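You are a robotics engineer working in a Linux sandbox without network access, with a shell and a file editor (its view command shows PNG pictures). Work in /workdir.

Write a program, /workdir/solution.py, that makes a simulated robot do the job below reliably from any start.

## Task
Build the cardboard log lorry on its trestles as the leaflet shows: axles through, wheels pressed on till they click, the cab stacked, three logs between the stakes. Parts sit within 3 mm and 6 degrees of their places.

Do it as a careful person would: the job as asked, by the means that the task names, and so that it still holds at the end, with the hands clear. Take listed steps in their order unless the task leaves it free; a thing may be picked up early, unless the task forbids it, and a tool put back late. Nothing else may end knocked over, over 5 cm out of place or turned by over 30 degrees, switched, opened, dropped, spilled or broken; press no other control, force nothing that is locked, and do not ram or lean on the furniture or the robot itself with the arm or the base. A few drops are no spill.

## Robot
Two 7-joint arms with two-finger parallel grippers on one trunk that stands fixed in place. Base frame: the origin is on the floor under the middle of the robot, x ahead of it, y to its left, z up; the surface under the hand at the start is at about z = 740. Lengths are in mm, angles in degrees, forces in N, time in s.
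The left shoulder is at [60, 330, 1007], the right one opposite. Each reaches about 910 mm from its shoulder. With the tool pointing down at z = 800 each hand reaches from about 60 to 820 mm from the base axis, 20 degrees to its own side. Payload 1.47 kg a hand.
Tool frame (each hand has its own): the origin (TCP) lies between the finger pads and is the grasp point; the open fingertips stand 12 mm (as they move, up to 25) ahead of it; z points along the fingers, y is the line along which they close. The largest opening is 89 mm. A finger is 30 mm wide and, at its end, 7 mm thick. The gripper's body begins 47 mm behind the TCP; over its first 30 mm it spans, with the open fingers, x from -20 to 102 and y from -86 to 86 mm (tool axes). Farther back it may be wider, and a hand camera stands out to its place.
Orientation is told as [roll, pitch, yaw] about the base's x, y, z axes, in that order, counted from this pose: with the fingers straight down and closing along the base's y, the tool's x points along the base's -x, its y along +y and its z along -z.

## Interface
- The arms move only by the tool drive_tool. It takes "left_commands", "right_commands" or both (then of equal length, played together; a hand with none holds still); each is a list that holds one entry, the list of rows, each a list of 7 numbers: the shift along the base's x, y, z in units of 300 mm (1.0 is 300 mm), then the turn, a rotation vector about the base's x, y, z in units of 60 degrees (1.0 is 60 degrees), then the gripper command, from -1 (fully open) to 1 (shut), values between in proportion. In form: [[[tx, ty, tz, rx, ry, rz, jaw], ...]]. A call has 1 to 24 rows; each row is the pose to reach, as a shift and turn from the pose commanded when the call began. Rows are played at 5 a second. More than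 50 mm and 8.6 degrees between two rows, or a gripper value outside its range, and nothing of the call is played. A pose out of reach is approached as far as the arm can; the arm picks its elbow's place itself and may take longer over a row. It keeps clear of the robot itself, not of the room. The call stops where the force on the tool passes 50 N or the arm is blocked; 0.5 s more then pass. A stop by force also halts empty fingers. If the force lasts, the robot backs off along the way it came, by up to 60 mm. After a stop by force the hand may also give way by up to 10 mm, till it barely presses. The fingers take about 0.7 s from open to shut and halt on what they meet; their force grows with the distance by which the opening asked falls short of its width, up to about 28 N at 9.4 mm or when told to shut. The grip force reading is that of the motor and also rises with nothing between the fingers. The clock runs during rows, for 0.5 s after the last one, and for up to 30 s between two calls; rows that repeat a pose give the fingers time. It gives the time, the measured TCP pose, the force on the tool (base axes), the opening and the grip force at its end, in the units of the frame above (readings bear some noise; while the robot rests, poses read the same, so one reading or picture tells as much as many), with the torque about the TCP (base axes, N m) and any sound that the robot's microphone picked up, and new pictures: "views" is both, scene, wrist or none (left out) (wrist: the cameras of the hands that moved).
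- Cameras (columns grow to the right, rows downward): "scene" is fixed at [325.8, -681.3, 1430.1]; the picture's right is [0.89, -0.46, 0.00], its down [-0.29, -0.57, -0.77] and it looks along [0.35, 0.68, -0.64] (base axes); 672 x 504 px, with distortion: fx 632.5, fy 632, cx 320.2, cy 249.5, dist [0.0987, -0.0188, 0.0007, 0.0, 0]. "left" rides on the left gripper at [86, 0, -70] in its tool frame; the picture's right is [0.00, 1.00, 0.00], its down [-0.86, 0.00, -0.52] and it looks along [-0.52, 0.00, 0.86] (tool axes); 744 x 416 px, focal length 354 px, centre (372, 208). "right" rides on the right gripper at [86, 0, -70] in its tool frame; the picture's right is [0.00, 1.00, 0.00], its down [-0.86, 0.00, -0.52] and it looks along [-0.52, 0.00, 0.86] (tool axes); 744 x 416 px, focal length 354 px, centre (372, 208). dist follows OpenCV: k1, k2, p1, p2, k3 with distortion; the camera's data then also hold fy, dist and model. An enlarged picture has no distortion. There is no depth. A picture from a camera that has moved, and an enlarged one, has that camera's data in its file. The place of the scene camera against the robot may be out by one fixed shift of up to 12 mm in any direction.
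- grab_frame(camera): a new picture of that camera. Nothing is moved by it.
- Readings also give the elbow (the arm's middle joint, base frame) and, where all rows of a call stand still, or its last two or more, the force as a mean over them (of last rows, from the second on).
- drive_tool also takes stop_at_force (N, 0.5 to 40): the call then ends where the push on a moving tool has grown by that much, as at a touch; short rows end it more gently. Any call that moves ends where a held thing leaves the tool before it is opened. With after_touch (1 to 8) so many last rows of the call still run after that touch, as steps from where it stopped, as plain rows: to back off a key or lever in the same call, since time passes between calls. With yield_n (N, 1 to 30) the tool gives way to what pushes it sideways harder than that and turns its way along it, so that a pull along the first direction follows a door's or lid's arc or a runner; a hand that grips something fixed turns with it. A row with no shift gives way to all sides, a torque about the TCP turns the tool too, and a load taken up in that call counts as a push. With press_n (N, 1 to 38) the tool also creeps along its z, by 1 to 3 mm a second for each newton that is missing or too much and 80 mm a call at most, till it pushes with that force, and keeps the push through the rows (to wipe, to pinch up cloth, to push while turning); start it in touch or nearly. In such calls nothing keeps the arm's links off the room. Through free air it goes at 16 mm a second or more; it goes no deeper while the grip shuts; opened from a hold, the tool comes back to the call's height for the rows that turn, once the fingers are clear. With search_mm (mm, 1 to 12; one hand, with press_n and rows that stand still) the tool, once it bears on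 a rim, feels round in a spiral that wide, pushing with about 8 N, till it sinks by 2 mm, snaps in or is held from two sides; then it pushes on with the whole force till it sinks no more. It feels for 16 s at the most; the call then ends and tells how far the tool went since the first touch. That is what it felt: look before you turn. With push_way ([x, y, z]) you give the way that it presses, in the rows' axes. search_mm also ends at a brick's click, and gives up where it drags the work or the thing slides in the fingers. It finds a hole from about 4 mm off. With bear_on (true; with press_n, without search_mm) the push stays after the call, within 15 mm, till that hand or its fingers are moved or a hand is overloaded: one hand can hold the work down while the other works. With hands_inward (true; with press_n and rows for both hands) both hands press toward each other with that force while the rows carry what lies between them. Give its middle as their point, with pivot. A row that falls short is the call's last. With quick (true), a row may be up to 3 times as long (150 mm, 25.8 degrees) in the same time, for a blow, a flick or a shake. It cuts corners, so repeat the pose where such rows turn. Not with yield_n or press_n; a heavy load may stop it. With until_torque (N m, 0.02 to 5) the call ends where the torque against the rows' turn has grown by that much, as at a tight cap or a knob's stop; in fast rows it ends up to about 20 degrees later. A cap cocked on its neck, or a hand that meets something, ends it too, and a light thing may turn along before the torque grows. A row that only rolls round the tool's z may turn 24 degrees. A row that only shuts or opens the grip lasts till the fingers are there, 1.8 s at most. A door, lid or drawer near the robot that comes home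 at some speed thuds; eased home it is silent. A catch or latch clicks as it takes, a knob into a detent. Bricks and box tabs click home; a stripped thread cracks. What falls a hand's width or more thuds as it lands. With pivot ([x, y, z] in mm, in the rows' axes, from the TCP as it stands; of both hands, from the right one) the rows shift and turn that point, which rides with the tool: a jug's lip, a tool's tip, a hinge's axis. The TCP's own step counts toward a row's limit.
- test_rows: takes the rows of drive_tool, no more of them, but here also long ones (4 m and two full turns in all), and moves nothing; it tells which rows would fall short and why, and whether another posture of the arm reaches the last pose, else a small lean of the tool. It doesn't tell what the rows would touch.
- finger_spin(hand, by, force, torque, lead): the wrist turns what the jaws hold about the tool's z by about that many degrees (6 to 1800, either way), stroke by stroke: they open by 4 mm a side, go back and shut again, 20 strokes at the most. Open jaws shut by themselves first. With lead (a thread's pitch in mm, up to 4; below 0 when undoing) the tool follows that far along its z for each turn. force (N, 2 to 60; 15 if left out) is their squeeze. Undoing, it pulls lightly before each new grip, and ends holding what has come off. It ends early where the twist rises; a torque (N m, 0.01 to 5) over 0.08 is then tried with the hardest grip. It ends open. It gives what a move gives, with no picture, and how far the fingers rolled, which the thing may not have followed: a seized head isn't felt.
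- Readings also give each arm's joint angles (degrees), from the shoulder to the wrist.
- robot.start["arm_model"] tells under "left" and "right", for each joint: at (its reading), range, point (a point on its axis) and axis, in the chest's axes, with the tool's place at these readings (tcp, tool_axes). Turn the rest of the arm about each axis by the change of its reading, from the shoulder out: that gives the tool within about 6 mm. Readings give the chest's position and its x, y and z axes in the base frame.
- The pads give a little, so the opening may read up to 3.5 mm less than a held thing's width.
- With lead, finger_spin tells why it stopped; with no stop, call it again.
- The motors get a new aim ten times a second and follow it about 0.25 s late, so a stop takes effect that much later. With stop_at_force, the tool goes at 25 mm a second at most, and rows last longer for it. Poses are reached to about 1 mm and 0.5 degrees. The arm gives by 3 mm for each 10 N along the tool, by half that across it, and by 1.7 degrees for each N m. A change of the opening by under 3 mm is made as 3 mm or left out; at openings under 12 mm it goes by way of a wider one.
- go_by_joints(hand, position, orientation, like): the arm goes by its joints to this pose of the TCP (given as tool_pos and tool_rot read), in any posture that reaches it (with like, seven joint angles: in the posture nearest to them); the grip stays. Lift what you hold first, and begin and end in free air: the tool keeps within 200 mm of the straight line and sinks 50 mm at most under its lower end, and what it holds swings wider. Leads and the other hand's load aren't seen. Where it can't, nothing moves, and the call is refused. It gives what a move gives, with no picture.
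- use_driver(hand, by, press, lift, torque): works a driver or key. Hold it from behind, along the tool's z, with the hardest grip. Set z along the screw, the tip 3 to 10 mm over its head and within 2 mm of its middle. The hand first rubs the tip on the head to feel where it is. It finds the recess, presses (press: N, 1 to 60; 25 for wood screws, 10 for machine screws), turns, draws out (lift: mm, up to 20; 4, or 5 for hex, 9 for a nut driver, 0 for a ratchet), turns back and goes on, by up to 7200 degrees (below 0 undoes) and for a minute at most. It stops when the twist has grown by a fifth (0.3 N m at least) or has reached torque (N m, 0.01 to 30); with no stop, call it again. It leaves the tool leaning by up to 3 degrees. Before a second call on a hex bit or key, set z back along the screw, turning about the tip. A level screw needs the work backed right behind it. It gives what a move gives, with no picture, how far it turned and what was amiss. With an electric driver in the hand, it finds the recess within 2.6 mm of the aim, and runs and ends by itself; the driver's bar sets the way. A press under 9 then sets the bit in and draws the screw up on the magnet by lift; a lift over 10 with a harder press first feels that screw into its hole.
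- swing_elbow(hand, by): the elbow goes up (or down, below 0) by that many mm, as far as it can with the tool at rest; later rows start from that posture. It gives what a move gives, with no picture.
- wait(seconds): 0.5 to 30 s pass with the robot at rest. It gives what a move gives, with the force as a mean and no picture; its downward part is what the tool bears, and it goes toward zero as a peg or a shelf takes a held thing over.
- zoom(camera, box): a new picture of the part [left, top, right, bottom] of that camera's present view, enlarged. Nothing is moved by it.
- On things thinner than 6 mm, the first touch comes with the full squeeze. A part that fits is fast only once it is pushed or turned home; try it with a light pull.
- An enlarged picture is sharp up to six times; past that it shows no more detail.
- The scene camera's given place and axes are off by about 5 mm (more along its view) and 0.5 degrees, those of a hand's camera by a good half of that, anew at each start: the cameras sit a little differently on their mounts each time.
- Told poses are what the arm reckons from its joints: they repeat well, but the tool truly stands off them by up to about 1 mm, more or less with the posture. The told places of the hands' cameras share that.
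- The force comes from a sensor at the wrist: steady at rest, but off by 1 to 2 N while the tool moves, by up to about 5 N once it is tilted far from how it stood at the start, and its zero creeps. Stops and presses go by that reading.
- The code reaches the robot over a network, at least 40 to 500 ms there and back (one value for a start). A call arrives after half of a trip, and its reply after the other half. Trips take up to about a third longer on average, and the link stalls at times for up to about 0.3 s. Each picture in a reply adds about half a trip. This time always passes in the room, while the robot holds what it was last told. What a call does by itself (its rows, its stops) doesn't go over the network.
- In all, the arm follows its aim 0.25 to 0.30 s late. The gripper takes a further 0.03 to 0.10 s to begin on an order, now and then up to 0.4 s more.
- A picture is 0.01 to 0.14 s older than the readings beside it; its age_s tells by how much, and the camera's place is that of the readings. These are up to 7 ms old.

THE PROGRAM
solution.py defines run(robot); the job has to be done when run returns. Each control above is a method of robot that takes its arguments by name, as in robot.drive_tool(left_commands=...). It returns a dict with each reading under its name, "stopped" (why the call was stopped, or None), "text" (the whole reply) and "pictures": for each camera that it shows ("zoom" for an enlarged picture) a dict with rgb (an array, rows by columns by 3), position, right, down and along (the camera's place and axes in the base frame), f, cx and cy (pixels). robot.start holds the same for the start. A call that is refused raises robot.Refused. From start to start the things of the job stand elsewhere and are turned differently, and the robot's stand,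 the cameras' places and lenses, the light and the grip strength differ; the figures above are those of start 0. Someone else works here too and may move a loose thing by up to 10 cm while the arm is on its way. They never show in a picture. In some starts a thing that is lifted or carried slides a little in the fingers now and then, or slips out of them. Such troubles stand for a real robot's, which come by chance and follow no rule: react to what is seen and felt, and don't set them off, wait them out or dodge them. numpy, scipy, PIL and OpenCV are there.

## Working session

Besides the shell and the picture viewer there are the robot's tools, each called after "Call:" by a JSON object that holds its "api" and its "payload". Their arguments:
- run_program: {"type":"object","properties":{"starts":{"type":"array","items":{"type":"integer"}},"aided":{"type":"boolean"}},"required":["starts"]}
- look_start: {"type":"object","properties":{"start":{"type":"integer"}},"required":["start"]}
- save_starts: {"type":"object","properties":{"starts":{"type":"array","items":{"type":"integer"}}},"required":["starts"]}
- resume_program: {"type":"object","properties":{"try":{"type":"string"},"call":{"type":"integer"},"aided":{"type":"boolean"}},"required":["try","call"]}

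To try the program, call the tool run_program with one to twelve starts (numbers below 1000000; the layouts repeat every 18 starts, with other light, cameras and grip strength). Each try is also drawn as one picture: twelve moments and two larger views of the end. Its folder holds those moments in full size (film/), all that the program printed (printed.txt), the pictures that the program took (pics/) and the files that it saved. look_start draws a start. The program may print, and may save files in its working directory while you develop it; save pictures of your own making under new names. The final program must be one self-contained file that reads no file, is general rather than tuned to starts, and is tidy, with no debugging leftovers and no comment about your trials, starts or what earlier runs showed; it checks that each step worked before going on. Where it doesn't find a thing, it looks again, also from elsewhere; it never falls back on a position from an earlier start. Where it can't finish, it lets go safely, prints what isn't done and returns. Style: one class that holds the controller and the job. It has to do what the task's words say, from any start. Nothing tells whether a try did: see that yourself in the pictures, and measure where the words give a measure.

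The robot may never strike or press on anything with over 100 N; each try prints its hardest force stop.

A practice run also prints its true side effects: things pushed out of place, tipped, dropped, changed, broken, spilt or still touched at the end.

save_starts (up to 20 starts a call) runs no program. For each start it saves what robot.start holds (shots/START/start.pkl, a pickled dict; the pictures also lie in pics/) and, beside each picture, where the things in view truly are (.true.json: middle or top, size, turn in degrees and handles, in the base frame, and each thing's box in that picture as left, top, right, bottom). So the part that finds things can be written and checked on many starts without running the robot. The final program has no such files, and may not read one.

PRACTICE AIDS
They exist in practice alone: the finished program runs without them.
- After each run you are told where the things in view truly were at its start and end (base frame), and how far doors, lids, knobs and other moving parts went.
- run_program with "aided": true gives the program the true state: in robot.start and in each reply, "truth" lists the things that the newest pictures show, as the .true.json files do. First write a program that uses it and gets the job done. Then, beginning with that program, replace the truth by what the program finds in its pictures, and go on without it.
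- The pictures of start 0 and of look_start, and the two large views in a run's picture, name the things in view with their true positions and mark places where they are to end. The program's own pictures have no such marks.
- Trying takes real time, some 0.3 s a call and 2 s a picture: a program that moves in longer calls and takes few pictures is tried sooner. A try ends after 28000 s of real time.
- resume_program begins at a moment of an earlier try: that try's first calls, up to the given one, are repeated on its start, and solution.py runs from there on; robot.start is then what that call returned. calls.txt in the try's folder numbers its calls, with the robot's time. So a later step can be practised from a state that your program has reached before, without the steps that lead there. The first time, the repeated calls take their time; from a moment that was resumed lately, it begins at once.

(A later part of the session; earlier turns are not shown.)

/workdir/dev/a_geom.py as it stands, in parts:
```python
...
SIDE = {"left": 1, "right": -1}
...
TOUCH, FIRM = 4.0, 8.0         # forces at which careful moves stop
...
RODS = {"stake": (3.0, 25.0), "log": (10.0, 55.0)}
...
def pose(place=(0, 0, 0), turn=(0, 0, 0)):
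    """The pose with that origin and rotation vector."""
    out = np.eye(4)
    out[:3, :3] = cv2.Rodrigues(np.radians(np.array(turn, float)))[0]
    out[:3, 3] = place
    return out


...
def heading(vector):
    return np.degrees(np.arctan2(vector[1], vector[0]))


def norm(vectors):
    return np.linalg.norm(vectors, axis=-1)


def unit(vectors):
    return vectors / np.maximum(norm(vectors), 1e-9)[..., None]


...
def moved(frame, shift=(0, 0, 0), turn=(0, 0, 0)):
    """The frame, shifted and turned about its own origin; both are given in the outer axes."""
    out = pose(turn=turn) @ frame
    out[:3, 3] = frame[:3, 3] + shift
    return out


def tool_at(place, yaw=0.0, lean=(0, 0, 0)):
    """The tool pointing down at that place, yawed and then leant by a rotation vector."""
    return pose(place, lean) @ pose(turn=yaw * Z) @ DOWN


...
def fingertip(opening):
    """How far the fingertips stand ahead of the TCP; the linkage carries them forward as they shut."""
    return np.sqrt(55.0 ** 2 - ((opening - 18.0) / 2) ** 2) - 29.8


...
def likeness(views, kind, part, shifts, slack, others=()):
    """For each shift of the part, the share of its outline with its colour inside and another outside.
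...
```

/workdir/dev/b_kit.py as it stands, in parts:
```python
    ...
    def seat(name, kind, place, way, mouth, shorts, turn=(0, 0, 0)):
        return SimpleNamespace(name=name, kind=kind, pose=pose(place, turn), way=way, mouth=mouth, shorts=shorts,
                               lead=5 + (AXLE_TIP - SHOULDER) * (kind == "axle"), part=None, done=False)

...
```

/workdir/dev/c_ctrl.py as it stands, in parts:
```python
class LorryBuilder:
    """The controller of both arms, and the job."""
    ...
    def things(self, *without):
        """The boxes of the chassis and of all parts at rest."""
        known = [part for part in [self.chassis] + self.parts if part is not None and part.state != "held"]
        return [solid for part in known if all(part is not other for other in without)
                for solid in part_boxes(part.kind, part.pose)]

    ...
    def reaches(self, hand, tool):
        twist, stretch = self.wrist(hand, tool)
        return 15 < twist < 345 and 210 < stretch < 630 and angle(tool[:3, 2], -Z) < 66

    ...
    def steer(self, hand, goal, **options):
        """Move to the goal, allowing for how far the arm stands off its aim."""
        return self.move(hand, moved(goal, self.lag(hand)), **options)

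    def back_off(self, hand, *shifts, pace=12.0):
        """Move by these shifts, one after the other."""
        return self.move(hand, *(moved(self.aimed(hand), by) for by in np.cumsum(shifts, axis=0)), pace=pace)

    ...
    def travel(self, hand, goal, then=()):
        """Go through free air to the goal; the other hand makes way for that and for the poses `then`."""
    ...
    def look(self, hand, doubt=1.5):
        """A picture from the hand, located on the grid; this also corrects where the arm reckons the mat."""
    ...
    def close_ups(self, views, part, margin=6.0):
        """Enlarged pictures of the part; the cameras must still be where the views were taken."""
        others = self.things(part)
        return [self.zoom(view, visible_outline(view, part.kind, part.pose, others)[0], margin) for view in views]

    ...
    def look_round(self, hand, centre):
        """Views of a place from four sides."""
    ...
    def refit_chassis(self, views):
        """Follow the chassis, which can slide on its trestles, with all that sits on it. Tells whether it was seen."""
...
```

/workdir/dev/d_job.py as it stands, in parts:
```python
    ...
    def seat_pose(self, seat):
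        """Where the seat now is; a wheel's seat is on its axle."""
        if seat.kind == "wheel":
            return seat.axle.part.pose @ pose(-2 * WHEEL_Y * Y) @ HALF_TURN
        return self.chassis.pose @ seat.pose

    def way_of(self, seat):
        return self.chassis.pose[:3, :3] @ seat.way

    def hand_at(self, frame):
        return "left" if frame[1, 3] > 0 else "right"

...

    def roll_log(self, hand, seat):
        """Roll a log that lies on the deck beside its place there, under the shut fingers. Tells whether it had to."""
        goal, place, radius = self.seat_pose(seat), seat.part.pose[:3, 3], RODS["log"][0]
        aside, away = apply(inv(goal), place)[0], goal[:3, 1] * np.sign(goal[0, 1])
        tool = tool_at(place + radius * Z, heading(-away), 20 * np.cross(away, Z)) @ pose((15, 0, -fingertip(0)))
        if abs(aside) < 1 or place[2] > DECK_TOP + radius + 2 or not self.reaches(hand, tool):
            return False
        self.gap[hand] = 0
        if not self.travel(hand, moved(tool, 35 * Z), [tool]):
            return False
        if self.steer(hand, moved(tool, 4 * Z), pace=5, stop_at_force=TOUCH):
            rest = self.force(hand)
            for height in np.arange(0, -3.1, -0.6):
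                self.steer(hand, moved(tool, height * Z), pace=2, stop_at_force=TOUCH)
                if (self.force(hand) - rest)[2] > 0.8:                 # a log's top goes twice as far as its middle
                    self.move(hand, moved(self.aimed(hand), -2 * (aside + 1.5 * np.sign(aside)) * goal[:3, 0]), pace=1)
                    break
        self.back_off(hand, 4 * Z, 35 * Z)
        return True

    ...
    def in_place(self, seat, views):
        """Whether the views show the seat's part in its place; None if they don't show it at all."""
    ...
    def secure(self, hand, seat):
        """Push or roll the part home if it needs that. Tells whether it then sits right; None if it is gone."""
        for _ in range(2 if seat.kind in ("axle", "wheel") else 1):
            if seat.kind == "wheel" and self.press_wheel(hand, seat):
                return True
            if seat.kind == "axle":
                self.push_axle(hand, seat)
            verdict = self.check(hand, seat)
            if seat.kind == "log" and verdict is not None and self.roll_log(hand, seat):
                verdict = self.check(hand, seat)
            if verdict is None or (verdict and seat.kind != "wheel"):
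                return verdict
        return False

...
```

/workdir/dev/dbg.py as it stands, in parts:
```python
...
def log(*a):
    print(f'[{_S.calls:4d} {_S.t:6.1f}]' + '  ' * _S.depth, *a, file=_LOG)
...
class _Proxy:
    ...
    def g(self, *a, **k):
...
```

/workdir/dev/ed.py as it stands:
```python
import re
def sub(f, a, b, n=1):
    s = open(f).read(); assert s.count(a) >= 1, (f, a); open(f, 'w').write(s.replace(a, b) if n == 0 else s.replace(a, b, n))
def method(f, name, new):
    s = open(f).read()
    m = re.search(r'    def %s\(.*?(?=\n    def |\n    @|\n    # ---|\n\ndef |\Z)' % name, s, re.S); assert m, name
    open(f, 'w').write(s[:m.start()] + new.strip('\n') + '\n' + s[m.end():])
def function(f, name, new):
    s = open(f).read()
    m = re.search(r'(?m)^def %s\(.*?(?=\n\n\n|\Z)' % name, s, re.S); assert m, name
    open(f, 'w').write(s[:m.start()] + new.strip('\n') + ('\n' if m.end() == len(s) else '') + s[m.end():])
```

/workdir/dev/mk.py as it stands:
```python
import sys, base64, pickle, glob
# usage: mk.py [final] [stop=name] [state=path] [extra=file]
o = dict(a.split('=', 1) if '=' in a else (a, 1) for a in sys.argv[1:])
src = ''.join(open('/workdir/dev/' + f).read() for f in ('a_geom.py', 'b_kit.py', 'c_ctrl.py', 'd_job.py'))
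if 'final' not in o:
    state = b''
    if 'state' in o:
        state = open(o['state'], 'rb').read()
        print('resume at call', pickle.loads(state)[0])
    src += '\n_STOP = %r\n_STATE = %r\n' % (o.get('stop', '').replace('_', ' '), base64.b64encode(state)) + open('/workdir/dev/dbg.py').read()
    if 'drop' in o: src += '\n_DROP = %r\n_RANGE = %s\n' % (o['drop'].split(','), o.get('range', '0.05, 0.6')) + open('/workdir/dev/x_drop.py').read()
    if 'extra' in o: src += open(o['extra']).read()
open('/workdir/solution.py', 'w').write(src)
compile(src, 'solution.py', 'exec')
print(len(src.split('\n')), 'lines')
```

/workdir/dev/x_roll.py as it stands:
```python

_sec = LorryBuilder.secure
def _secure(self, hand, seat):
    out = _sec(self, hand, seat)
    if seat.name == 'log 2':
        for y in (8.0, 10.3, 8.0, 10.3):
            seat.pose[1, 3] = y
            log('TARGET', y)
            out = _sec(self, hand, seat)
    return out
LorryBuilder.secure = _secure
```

View /workdir/dev/m.jpg

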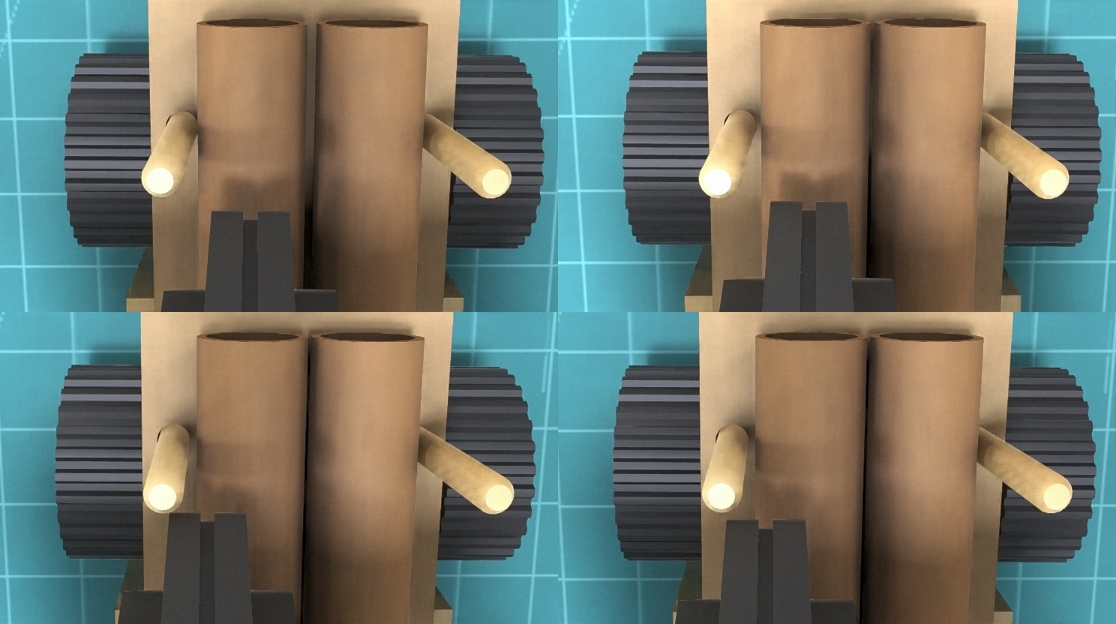

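```bash
cd /workdir/dev && cat > e30.py <<'EOF'
from ed import *
method('d_job.py', 'roll_log', '''
    def nudge_log(self, seat):
        """Push a log that has rolled toward the deck's middle back out, with the edge of the shut fingers.

        Tells whether that was done.
        """
        side, goal = np.sign(seat.pose[1, 3]), self.seat_pose(seat)[:3, 3]
        hand, out = self.hand_at(seat.pose), side * self.chassis.pose[:3, 1]
        astray, flank = seat.part.pose[:3, 3] - goal, goal + RODS["log"][0] * unit(Z - out)
        tool = tool_at(flank, heading(-self.chassis.pose[:3, 0]), 35 * np.cross(Z, out))
        tool = tool @ pose((0, 7 * side, -fingertip(0)))
        if astray @ out > -1 or astray[2] > 2 or not self.reaches(hand, tool):
            return False
        groove, self.gap[hand] = moved(tool, (astray @ out - 2.2) * out), 0
        if not self.travel(hand, moved(groove, 40 * Z), [groove]):
            return False
        if all(self.steer(hand, moved(groove, height * Z), pace=4, stop_at_force=TOUCH) for height in (7, 0)):
            self.steer(hand, moved(tool, 0.7 * out), pace=1, stop_at_force=TOUCH)
        self.back_off(hand, 5 * Z - out, 35 * Z)
        return True
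''')
sub('d_job.py', "self.roll_log(hand, seat)", "self.nudge_log(seat)")
sub('d_job.py', "Push or roll the part home if it needs that.", "Push the part home if it needs that.")
sub('dbg.py', "roll_log", "nudge_log")
open('x_roll.py', 'w').write('''
_leaflet = leaflet_steps
_sec = LorryBuilder.secure
_ins = LorryBuilder.insert
def _insert(self, hand, seat):
    if seat.name == 'log 2': seat.pose[1, 3] = 9.3
    out = _ins(self, hand, seat)
    if seat.name == 'log 2': seat.pose[1, 3] = 10.3
    return out
LorryBuilder.insert = _insert
''')
EOF
python e30.py; python mk.py state=../runs/029_start59/state_log_2.pkl extra=x_roll.py
cat > nl.sh <<'EOF'
#!/bin/bash
awk '/= insert True/{f=1} /INSTALL log 3/{f=0} f' /workdir/runs/$1*/log.txt | grep -av "fit#\|check\|>R" | sed 's/  */ /g; s/ j [-0-9 ]*//; s/ y-*1[78][09] l[0-9]*//; s/ w 0.0 g.*//; s/^\[[ 0-9.]*\]//; s/err \[[^]]*\]//' | cut -c1-120 | awk '/END cpu/{exit} {print}'
EOF
chmod +x nl.sh
```

```text
resume at call 393
1924 lines
```

Call:
{"api": "resume_program", "payload": {"try": "029_start59", "call": 393}}

```text
start 59: the program ran to its end; ended at 731 s after 56 calls; force stops 0; side effects: none; picture: runs/035_start59/film.png
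truly, at the start (base frame, mm): wheel axle middle [659.0, 197.0, 770.0], turned -92.0 degrees; wheel axle middle [734.0, 197.0, 770.0], turned -92.0 degrees; bonnet middle [757.0, -247.0, 759.0], turned -132.0 degrees; window block middle [500.0, -246.0, 758.0], turned 41.0 degrees; cab roof middle [569.0, -275.0, 760.0], turned -90.0 degrees; stake middle [587.0, -130.0, 773.0], turned -90.0 degrees; stake middle [587.0, -174.0, 773.0], turned -90.0 degrees; stake middle [543.0, -130.0, 773.0], turned -90.0 degrees; stake middle [543.0, -174.0, 773.0], turned -90.0 degrees; log middle [567.0, 295.0, 761.0], turned -90.0 degrees; log middle [567.0, 230.0, 761.0], turned -90.0 degrees; log middle [567.0, 165.0, 761.0], turned -90.0 degrees; wheel middle [659.0, -164.0, 770.0], turned 105.0 degrees; wheel middle [734.0, -164.0, 770.0], turned 105.0 degrees; lorry chassis middle [664.0, -5.0, 803.0], turned -90.0 degrees; lorry board middle [639.0, -5.0, 763.0], turned -90.0 degrees
truly, at the end (base frame, mm): wheel axle middle [726.0, -7.0, 771.0], turned 180.0 degrees; wheel axle middle [602.0, -5.0, 771.0], turned 179.0 degrees; bonnet middle [600.0, -5.0, 804.0], turned -91.0 degrees; window block middle [613.0, -5.0, 825.0], turned 89.0 degrees; cab roof middle [612.0, -6.0, 839.0], turned -90.0 degrees; stake middle [668.0, 18.0, 807.0], turned -58.0 degrees; stake middle [668.0, -29.0, 807.0], turned -88.0 degrees; stake middle [736.0, 17.0, 807.0], turned -110.0 degrees; stake middle [736.0, -30.0, 807.0], turned -85.0 degrees; log middle [702.0, -6.0, 819.0], turned -90.0 degrees; log middle [702.0, 5.0, 802.0], turned -90.0 degrees; log middle [703.0, -16.0, 802.0], turned -90.0 degrees; wheel middle [602.0, -44.0, 771.0], turned 179.0 degrees; wheel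 middle [726.0, -46.0, 771.0], turned 180.0 degrees; lorry chassis middle [664.0, -6.0, 803.0], turned -90.0 degrees; lorry board middle [639.0, -5.0, 763.0], turned -90.0 degrees
The lorry is built.
```

```bash
cd /workdir/dev && ./nl.sh 035
```

```text
 = insert True cpu 3.2
 offset log [-0.08 0.48 0.38] 0.62 mm 0.3 deg
 nudge_log log 2
 = nudge_log False cpu 0.0
 = insert True cpu 3.2
 offset log [0.12 0.43 0.07] 0.46 mm 0.1 deg
 nudge_log log 3
 = nudge_log False cpu 0.0
 park left
 >L14 [-90.37 309.97 200.71] y80 l0  F [-0. -0.4 -0.2] w 22.7 g 0.0
 park right
```

```bash
cd /workdir/dev && cat > x_roll.py <<'EOF'

_i2 = LorryBuilder.install
def _install2(self, seat):
    if seat.name == 'log 3':
        log('= insert True')
        self.secure('left', self.seats[-2])
    return _i2(self, seat)
LorryBuilder.install = _install2
EOF
python mk.py state=../runs/033_start59/state_log_3.pkl extra=x_roll.py
```

```text
resume at call 465
1922 lines
```

Call:
{"api": "resume_program", "payload": {"try": "033_start59", "call": 465}}

```text
start 59: the program ran to its end; ended at 815 s after 41 calls; force stops 0; side effects: none; picture: runs/036_start59/film.png
truly, at the start (base frame, mm): wheel axle middle [659.0, 197.0, 770.0], turned -92.0 degrees; wheel axle middle [734.0, 197.0, 770.0], turned -92.0 degrees; bonnet middle [757.0, -247.0, 759.0], turned -132.0 degrees; window block middle [500.0, -246.0, 758.0], turned 41.0 degrees; cab roof middle [569.0, -275.0, 760.0], turned -90.0 degrees; stake middle [587.0, -130.0, 773.0], turned -90.0 degrees; stake middle [587.0, -174.0, 773.0], turned -90.0 degrees; stake middle [543.0, -130.0, 773.0], turned -90.0 degrees; stake middle [543.0, -174.0, 773.0], turned -90.0 degrees; log middle [567.0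, 295.0, 761.0], turned -90.0 degrees; log middle [567.0, 230.0, 761.0], turned -90.0 degrees; log middle [567.0, 165.0, 761.0], turned -90.0 degrees; wheel middle [659.0, -164.0, 770.0], turned 105.0 degrees; wheel middle [734.0, -164.0, 770.0], turned 105.0 degrees; lorry chassis middle [664.0, -5.0, 803.0], turned -90.0 degrees; lorry board middle [639.0, -5.0, 763.0], turned -90.0 degrees
truly, at the end (base frame, mm): wheel axle middle [726.0, -6.0, 771.0], turned -180.0 degrees; wheel axle middle [602.0, -5.0, 771.0], turned 180.0 degrees; bonnet middle [600.0, -5.0, 804.0], turned -90.0 degrees; window block middle [613.0, -5.0, 825.0], turned 90.0 degrees; cab roof middle [612.0, -6.0, 839.0], turned -90.0 degrees; stake middle [668.0, 20.0, 807.0], turned -60.0 degrees; stake middle [668.0, -30.0, 807.0], turned -80.0 degrees; stake middle [736.0, 20.0, 807.0], turned -116.0 degrees; stake middle [736.0, -30.0, 807.0], turned -82.0 degrees; log middle [702.0, -5.0, 819.0], turned -90.0 degrees; log middle [702.0, 7.0, 803.0], turned -90.0 degrees; log middle [702.0, -17.0, 803.0], turned -90.0 degrees; wheel middle [602.0, -44.0, 771.0], turned 180.0 degrees; wheel middle [726.0, -45.0, 771.0], turned -180.0 degrees; lorry chassis middle [664.0, -5.0, 803.0], turned -90.0 degrees; lorry board middle [639.0, -5.0, 763.0], turned -90.0 degrees
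The lorry is built.
```

```bash
cd /workdir/dev && ./nl.sh 036; tail -6 ../runs/036*/log.txt
```

```text
 = insert True
 offset log [-2.15 1.8 0.27] 2.82 mm 0.7 deg
 look_round left [63.11 10.45 54.89]
 park right
 >L20 [-14.74 -44.5 185.64] y35 l0  F [-0.4 0.2 0.1] w 88.8 g 0.1
 >L24 [ 27.76 86.85 184.76] y-150 l4  F [-0.4 0.3 0.1] w 88.8 g 0.0
 >L7 [ 39.68 123.97 185.42] y-100 l5  F [-0.1 0.1 0. ] w 88.8 g 0.2
 = look_round list2 cpu 0.8
 offset log [ 0.03 -0.31 3.58] 3.59 mm 0.1 deg
 nudge_log log 2
 = nudge_log False cpu 0.0
 = insert True cpu 3.4
 offset log [ 0.29 0.2 -0.64] 0.74 mm 0.3 deg
 nudge_log log 3
 = nudge_log False cpu 0.0
 park left
 >L14 [-89.62 309.34 200. ] y80 l0  F [-0.3 -0.2 -0.1] w 22.7 g 0.1
 gbj None [1.5, 4.0, 1.6, 112.2, 0.0, 63.8, -96.9] [550.1, 303.3, 967.5]
 park right
[ 506  814.5] stake 3 [ 29.48 -23.88  58.92]
[ 506  814.5] stake 4 [ 97.55 -23.29  58.85]
[ 506  814.5] log 1 [ 63.05 -11.6   54.87]
[ 506  814.5] log 2 [63.38 10.42 58.28]
[ 506  814.5] log 3 [62.89  0.38 71.15]
[ 506  814.5] chassis [25.12  0.05 -0.12] [ 0.04 -0.03  0.12] world [639.41  -5.65 747.71] [639.33  -4.59 748.08]
```

```bash
cd /workdir/dev && cat > e31.py <<'EOF'
from ed import *
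method('d_job.py', 'nudge_log', '''
    def nudge_log(self, seat):
        """If a log has rolled toward the deck's middle, push it back out with the edge of the shut fingers."""
        side, goal = np.sign(seat.pose[1, 3]), self.seat_pose(seat)[:3, 3]
        hand, out = self.hand_at(seat.pose), side * self.chassis.pose[:3, 1]
        astray, flank = seat.part.pose[:3, 3] - goal, goal + RODS["log"][0] * unit(Z - out)
        tool = tool_at(flank, heading(-self.chassis.pose[:3, 0]), 35 * np.cross(Z, out))
        tool = tool @ pose((0, 7 * side, -fingertip(0)))
        if astray @ out > -1 or astray[2] > 2 or not self.reaches(hand, tool):
            return
        groove, self.gap[hand] = moved(tool, (astray @ out - 2.2) * out), 0
        if self.travel(hand, moved(groove, 40 * Z), [groove]):
            if all(self.steer(hand, moved(groove, height * Z), pace=4, stop_at_force=TOUCH) for height in (7, 0)):
                self.steer(hand, moved(tool, 0.7 * out), pace=1, stop_at_force=TOUCH)
                seat.part.pose[:3, 3] -= (astray @ out) * out
            self.back_off(hand, 5 * Z - out, 35 * Z)
''')
method('d_job.py', 'check', '''
    def glance(self, seat):
        """Like `in_place`, from where the hands are."""
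        views = [self.look(each) for each in SIDE]
        self.refit_chassis(views)
        return self.in_place(seat, self.close_ups(views, seat.part))

    def check(self, hand, seat):
        """Look whether the seat's part sits in its place; in doubt look again from all round, and along its way in."""
        if self.glance(seat):
            return True
        views = self.look_round(hand, self.seat_pose(seat)[:3, 3])
        if not self.refit_chassis(views):
            raise RuntimeError("the chassis no longer sits on its trestles")
        goal = self.seat_pose(seat)
        shifts = np.vstack([np.arange(0, seat.mouth + 1)[:, None] * self.way_of(seat), (seat.part.pose - goal)[:3, 3]])
        scores = likeness(views, seat.kind, goal, shifts, 1.5, self.things(seat.part))[0] - 0.005 * norm(shifts)
        seat.part.pose = moved(goal, shifts[scores.argmax()])
        return self.in_place(seat, views)
''')
sub('d_job.py', '''            verdict = self.check(hand, seat)
            if seat.kind == "log" and verdict is not None and self.nudge_log(seat):
                verdict = self.check(hand, seat)
''', '''            if seat.kind == "log" and seat.pose[1, 3] != 0 and self.glance(seat) is not None:
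                self.nudge_log(seat)
            verdict = self.check(hand, seat)
''')
EOF
python e31.py; python mk.py state=../runs/033_start59/state_log_3.pkl extra=x_roll.py
```

```text
resume at call 465
1923 lines
```

Call:
{"api": "resume_program", "payload": {"try": "033_start59", "call": 465}}

```text
start 59: the program ran to its end; ended at 799 s after 38 calls; force stops 0; side effects: none; picture: runs/037_start59/film.png
truly, at the start (base frame, mm): wheel axle middle [659.0, 197.0, 770.0], turned -92.0 degrees; wheel axle middle [734.0, 197.0, 770.0], turned -92.0 degrees; bonnet middle [757.0, -247.0, 759.0], turned -132.0 degrees; window block middle [500.0, -246.0, 758.0], turned 41.0 degrees; cab roof middle [569.0, -275.0, 760.0], turned -90.0 degrees; stake middle [587.0, -130.0, 773.0], turned -90.0 degrees; stake middle [587.0, -174.0, 773.0], turned -90.0 degrees; stake middle [543.0, -130.0, 773.0], turned -90.0 degrees; stake middle [543.0, -174.0, 773.0], turned -90.0 degrees; log middle [567.0, 295.0, 761.0], turned -90.0 degrees; log middle [567.0, 230.0, 761.0], turned -90.0 degrees; log middle [567.0, 165.0, 761.0], turned -90.0 degrees; wheel middle [659.0, -164.0, 770.0], turned 105.0 degrees; wheel middle [734.0, -164.0, 770.0], turned 105.0 degrees; lorry chassis middle [664.0, -5.0, 803.0], turned -90.0 degrees; lorry board middle [639.0, -5.0, 763.0], turned -90.0 degrees
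truly, at the end (base frame, mm): wheel axle middle [726.0, -6.0, 771.0], turned -180.0 degrees; wheel axle middle [602.0, -5.0, 771.0], turned 180.0 degrees; bonnet middle [600.0, -5.0, 804.0], turned -90.0 degrees; window block middle [613.0, -5.0, 825.0], turned 90.0 degrees; cab roof middle [612.0, -6.0, 839.0], turned -90.0 degrees; stake middle [668.0, 20.0, 807.0], turned -60.0 degrees; stake middle [668.0, -30.0, 807.0], turned -81.0 degrees; stake middle [736.0, 20.0, 807.0], turned -116.0 degrees; stake middle [736.0, -30.0, 807.0], turned -82.0 degrees; log middle [702.0, -5.0, 818.0], turned -90.0 degrees; log middle [702.0, 7.0, 803.0], turned -90.0 degrees; log middle [702.0, -17.0, 803.0], turned -90.0 degrees; wheel middle [602.0, -44.0, 771.0], turned 180.0 degrees; wheel middle [726.0, -45.0, 771.0], turned -180.0 degrees; lorry chassis middle [664.0, -5.0, 803.0], turned -90.0 degrees; lorry board middle [639.0, -5.0, 763.0], turned -90.0 degrees
The lorry is built.
```

```bash
cd /workdir/dev && ./nl.sh 037; tail -4 ../runs/037*/log.txt
```

```text
 = insert True
 offset log [-2.13 1.68 0.21] 2.72 mm 0.8 deg
 = insert True cpu 3.0
 offset log [ 0.15 0.71 -0.94] 1.18 mm 0.1 deg
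 park left
 >L14 [-90.02 310.71 200.58] y80 l0  F [0.3 0.2 0.1] w 22.7 g 0.0
 gbj None [3.9, 3.8, -1.0, 112.3, 0.1, 63.9, -97.1] [549.1, 304.7, 968.4]
 park right
[ 503  798.5] log 1 [ 63.05 -11.61  54.85]
[ 503  798.5] log 2 [61.38  8.25 54.9 ]
[ 503  798.5] log 3 [62.36  0.21 70.84]
[ 503  798.5] chassis [25.15  0.05 -0.16] [ 0.06 -0.06  0.13] world [639.16  -5.6  747.79] [639.55  -4.95 747.77]
```

```bash
cd /workdir/dev && head -50 ../runs/037*/log.txt | sed 's/  */ /g; s/ j [-0-9 ]*//;  s/^\[[ 0-9.]*\]//' | cut -c1-150 | head -32
```

```text
 = insert True
 fit#1 chassis at [25.15 0.1 0.07] d [ 0.3 -0.1 0.07] r [-0.01 -0.04 -0.09] q 0.85 n 64
 fit#2 log at [61.37 8.29 55.11] d [-0.1 0.03 0.01] r [-0. 0.08 -0.13] q 0.54 n 13
 check left log 2
 fit#3 chassis at [25.16 0.1 0.08] d [0.01 0. 0.08] r [-0.01 -0.05 -0. ] q 0.87 n 62
 fit#4 log at [61.42 8.3 55.12] d [-0.04 0.04 0.01] r [-0. 0.08 -0.07] q 0.58 n 18
 offset log [-2.13 1.68 0.21] 2.72 mm 0.8 deg
 = check True cpu 0.5
 ==== INSTALL log 3
 pick log[-72.1 300. 13. ] plan(left 4.0 w20 room 9.2 pick y180 l0 put y-180 l20)
 >L9 [-72.38 299.95 77.65] y180 l1 err [-0.19 -0.09 0.65] F [-0.3 0.1 0.1] w 44.0 g 0.0
 fit#5 log at [-72.11 300.14 13. ] d [ 0.03 0.1 -0.01] r [-0. -0.06 0.01] q 0.97 n 64
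 >L1 [-72.21 300.56 57.9 ] y-180 l0 err [-0.22 0.33 0.36] F [-0.2 -0.2 0.1] w 29.1 g 0.0
 >L5 [-71.74 299.7 34.29] y-180 l0 err [ 0.23 -0.11 0.47] F [-0.2 -0.2 -0. ] w 28.8 g 0.1.0 
 >L1 [-71.63 299.6 34.39] y-180 l0 err [ 0.33 -0.21 0.57] F [-0.3 -0.1 0.1] w 19.2 g 8.0
 >L5 [-71.91 299.47 51.89] y-180 l0 err [ 0.05 -0.34 0.07] F [-0.3 -0.1 0. ] w 19.2 g 8.5.0 
 = pick True cpu 0.3
 insert left log 3
 >L13 [ 63.58 7.23 125.41] y180 l20 err [ 0.08 -0.19 0.49] F [-0.3 -0. -0.1] w 19.2 g 8.2
 vantage right log [ 63.1 0.1 104.9] list2 [ -91.1 -309.7 200. ] [] list0
 = vantage [ 63.2 -180.2 228.3] cpu 0.1
 >R24 [ 51.88 -190.2 225.4 ] y104 l22 err [ 0.62 -0.02 -0.74] F [-0.1 0.1 -0.8] w 88.8 g 0.1
 >R2 [ 63.77 -180.58 227.07] y90 l24 err [ 0.61 -0.4 -1.2 ] F [-0.5 -0.5 -1. ] w 88.8 g 0.1
 measure left
 fit#6 held log at [ 63.09 0.22 105.97] d [-0.11 -0.03 0.12] r [ 0.04 -0.26 0.11] q 0.93 n 99 0.4s
 fit#7 chassis at [25.12 0.16 -0.16] d [-0.04 0.06 -0.16] r [ 0.07 -0.04 0.06] q 0.89 n 159
 = measure list2 cpu 1.1
 slide_in left [63.5 7.4 95.9] [-0. 0. 1.] 16.90 5.00
 >L1 [ 63.34 7.61 121.21] y-179 l20 err [-0.06 0.08 -0. ] F [-0.4 0.1 -0.1] w 19.2 g 8.0.0 
 >L1 [ 64.03 7.02 119.21] y-180 l20 err [ 0.5 -0.35 0.41] F [-0.3 -0.2 0.1] w 19.2 g 8.3.0 
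 >L1 [ 63.33 7.52 116.11] y-179 l20 err [ 0.06 -0.06 0.52] F [-0.2 0.1 -0.1] w 19.2 g 7.5.0 
 >L7 [ 63.22 7.02 107.71] y-179 l20 err [-0.1 -0.53 0.22] F [-0.4 -0. 0. ] w 19.2 g 7.9.0 
```

```bash
cd /workdir/dev && cat > x_roll.py <<'EOF'

_i2 = LorryBuilder.install
def _install2(self, seat):
    if seat.name == 'log 3':
        log('= insert True')
        self.nudge_log(self.seats[-2])
        self.check('left', self.seats[-2])
        raise RuntimeError('x')
    return _i2(self, seat)
LorryBuilder.install = _install2
EOF
python mk.py state=../runs/033_start59/state_log_3.pkl extra=x_roll.py
```

```text
resume at call 465
1925 lines
```

Call:
{"api": "resume_program", "payload": {"try": "033_start59", "call": 465}}

```text
start 59: the program ran to its end; ended at 761 s after 11 calls; force stops 0; side effects: none; picture: runs/038_start59/film.png
truly, at the start (base frame, mm): wheel axle middle [659.0, 197.0, 770.0], turned -92.0 degrees; wheel axle middle [734.0, 197.0, 770.0], turned -92.0 degrees; bonnet middle [757.0, -247.0, 759.0], turned -132.0 degrees; window block middle [500.0, -246.0, 758.0], turned 41.0 degrees; cab roof middle [569.0, -275.0, 760.0], turned -90.0 degrees; stake middle [587.0, -130.0, 773.0], turned -90.0 degrees; stake middle [587.0, -174.0, 773.0], turned -90.0 degrees; stake middle [543.0, -130.0, 773.0], turned -90.0 degrees; stake middle [543.0, -174.0, 773.0], turned -90.0 degrees; log middle [567.0, 295.0, 761.0], turned -90.0 degrees; log middle [567.0, 230.0, 761.0], turned -90.0 degrees; log middle [567.0, 165.0, 761.0], turned -90.0 degrees; wheel middle [659.0, -164.0, 770.0], turned 105.0 degrees; wheel middle [734.0, -164.0, 770.0], turned 105.0 degrees; lorry chassis middle [664.0, -5.0, 803.0], turned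 -90.0 degrees; lorry board middle [639.0, -5.0, 763.0], turned -90.0 degrees
truly, at the end (base frame, mm): wheel axle middle [726.0, -6.0, 771.0], turned -180.0 degrees; wheel axle middle [602.0, -5.0, 771.0], turned 180.0 degrees; bonnet middle [600.0, -5.0, 804.0], turned -90.0 degrees; window block middle [613.0, -5.0, 825.0], turned 90.0 degrees; cab roof middle [612.0, -6.0, 839.0], turned -90.0 degrees; stake middle [668.0, 20.0, 807.0], turned -60.0 degrees; stake middle [668.0, -30.0, 807.0], turned -80.0 degrees; stake middle [736.0, 20.0, 807.0], turned -119.0 degrees; stake middle [736.0, -30.0, 807.0], turned -82.0 degrees; log middle [567.0, 295.0, 761.0], turned -90.0 degrees; log middle [702.0, 7.0, 803.0], turned -90.0 degrees; log middle [703.0, -17.0, 803.0], turned -90.0 degrees; wheel middle [726.0, -45.0, 771.0], turned -180.0 degrees; lorry chassis middle [664.0, -5.0, 803.0], turned -90.0 degrees; lorry board middle [639.0, -5.0, 763.0], turned -90.0 degrees
Stopped: x
Not done: log 3
```

```bash
cd /workdir/dev && head -50 ../runs/038*/log.txt | sed 's/  */ /g; s/ j [-0-9 ]*//;  s/^\[[ 0-9.]*\]//' | cut -c1-150 | head -22
```

```text
 = insert True
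 nudge_log log 2
 >L6 [ 62.78 7.31 126.75] y-180 l35 err [ 0. -0.13 0.71] F [-0.2 0.3 0.2] w 0.0 g 22.8
 >L9 [62.79 7.85 92.65] y-180 l35 err [0.01 0.28 0.33] F [-0.3 -0.1 0.4] w 0.0 g 22.8.0 
 >L2 [63. 7.66 86.65] y-180 l35 err [0.23 0.49 0.94] F [-0.5 -0.3 0.3] w 0.0 g 23.3.0 
 >L5 [62.89 11.96 85.75] y-180 l35 err [ 0.35 -0.06 0.67] F [-0.6 -0.2 1.8] w 0.0 g 22.9.0 
 >L4 [ 62.48 11.42 124.65] y-180 l35 err [-0.06 0.4 -0.44] F [-0.5 0.1 0.3] w 0.0 g 22.8
 check left log 2
 fit#1 chassis at [25.13 0.22 0.02] d [0.28 0.02 0.02] r [-0.01 -0. -0.11] q 0.97 n 74
 fit#2 log at [62.5 12.05 54.81] d [ 1.02 1.52 -0.21] r [-0. -0.52 0.02] q 0.90 n 46
 offset log [ 1.52 0.62 -0.01] 1.65 mm 0.2 deg
 = check True cpu 0.5
 park left
 >L15 [-89.84 309.23 200.41] y80 l0 err [ 0.16 -0.77 0.41] F [-0.1 -0.1 0.1] w 0.0 g 22.8
 park right
 >R1 [ -89.88 -309.33 199.89] y-80 l0 err [ 0.12 0.67 -0.11] F [-0.5 -0. -0.5] w 88.8 g 0.0
 END cpu 1
 front axle [-36.87 39.82 23.76]
 rear axle [87.13 39.82 23.76]
 front wheel [-36.87 -39.38 23.77]
 rear wheel [ 87.13 -39.38 23.78]
 bonnet [-26.64 0.26 44.65]
```

```bash
cd /workdir/dev && python - <<'EOF'
from ed import *
sub('d_job.py', "self.steer(hand, moved(tool, 0.7 * out), pace=1, stop_at_force=TOUCH)", "self.steer(hand, tool, pace=1, stop_at_force=TOUCH)")
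EOF
python mk.py
```

```text
1915 lines
```

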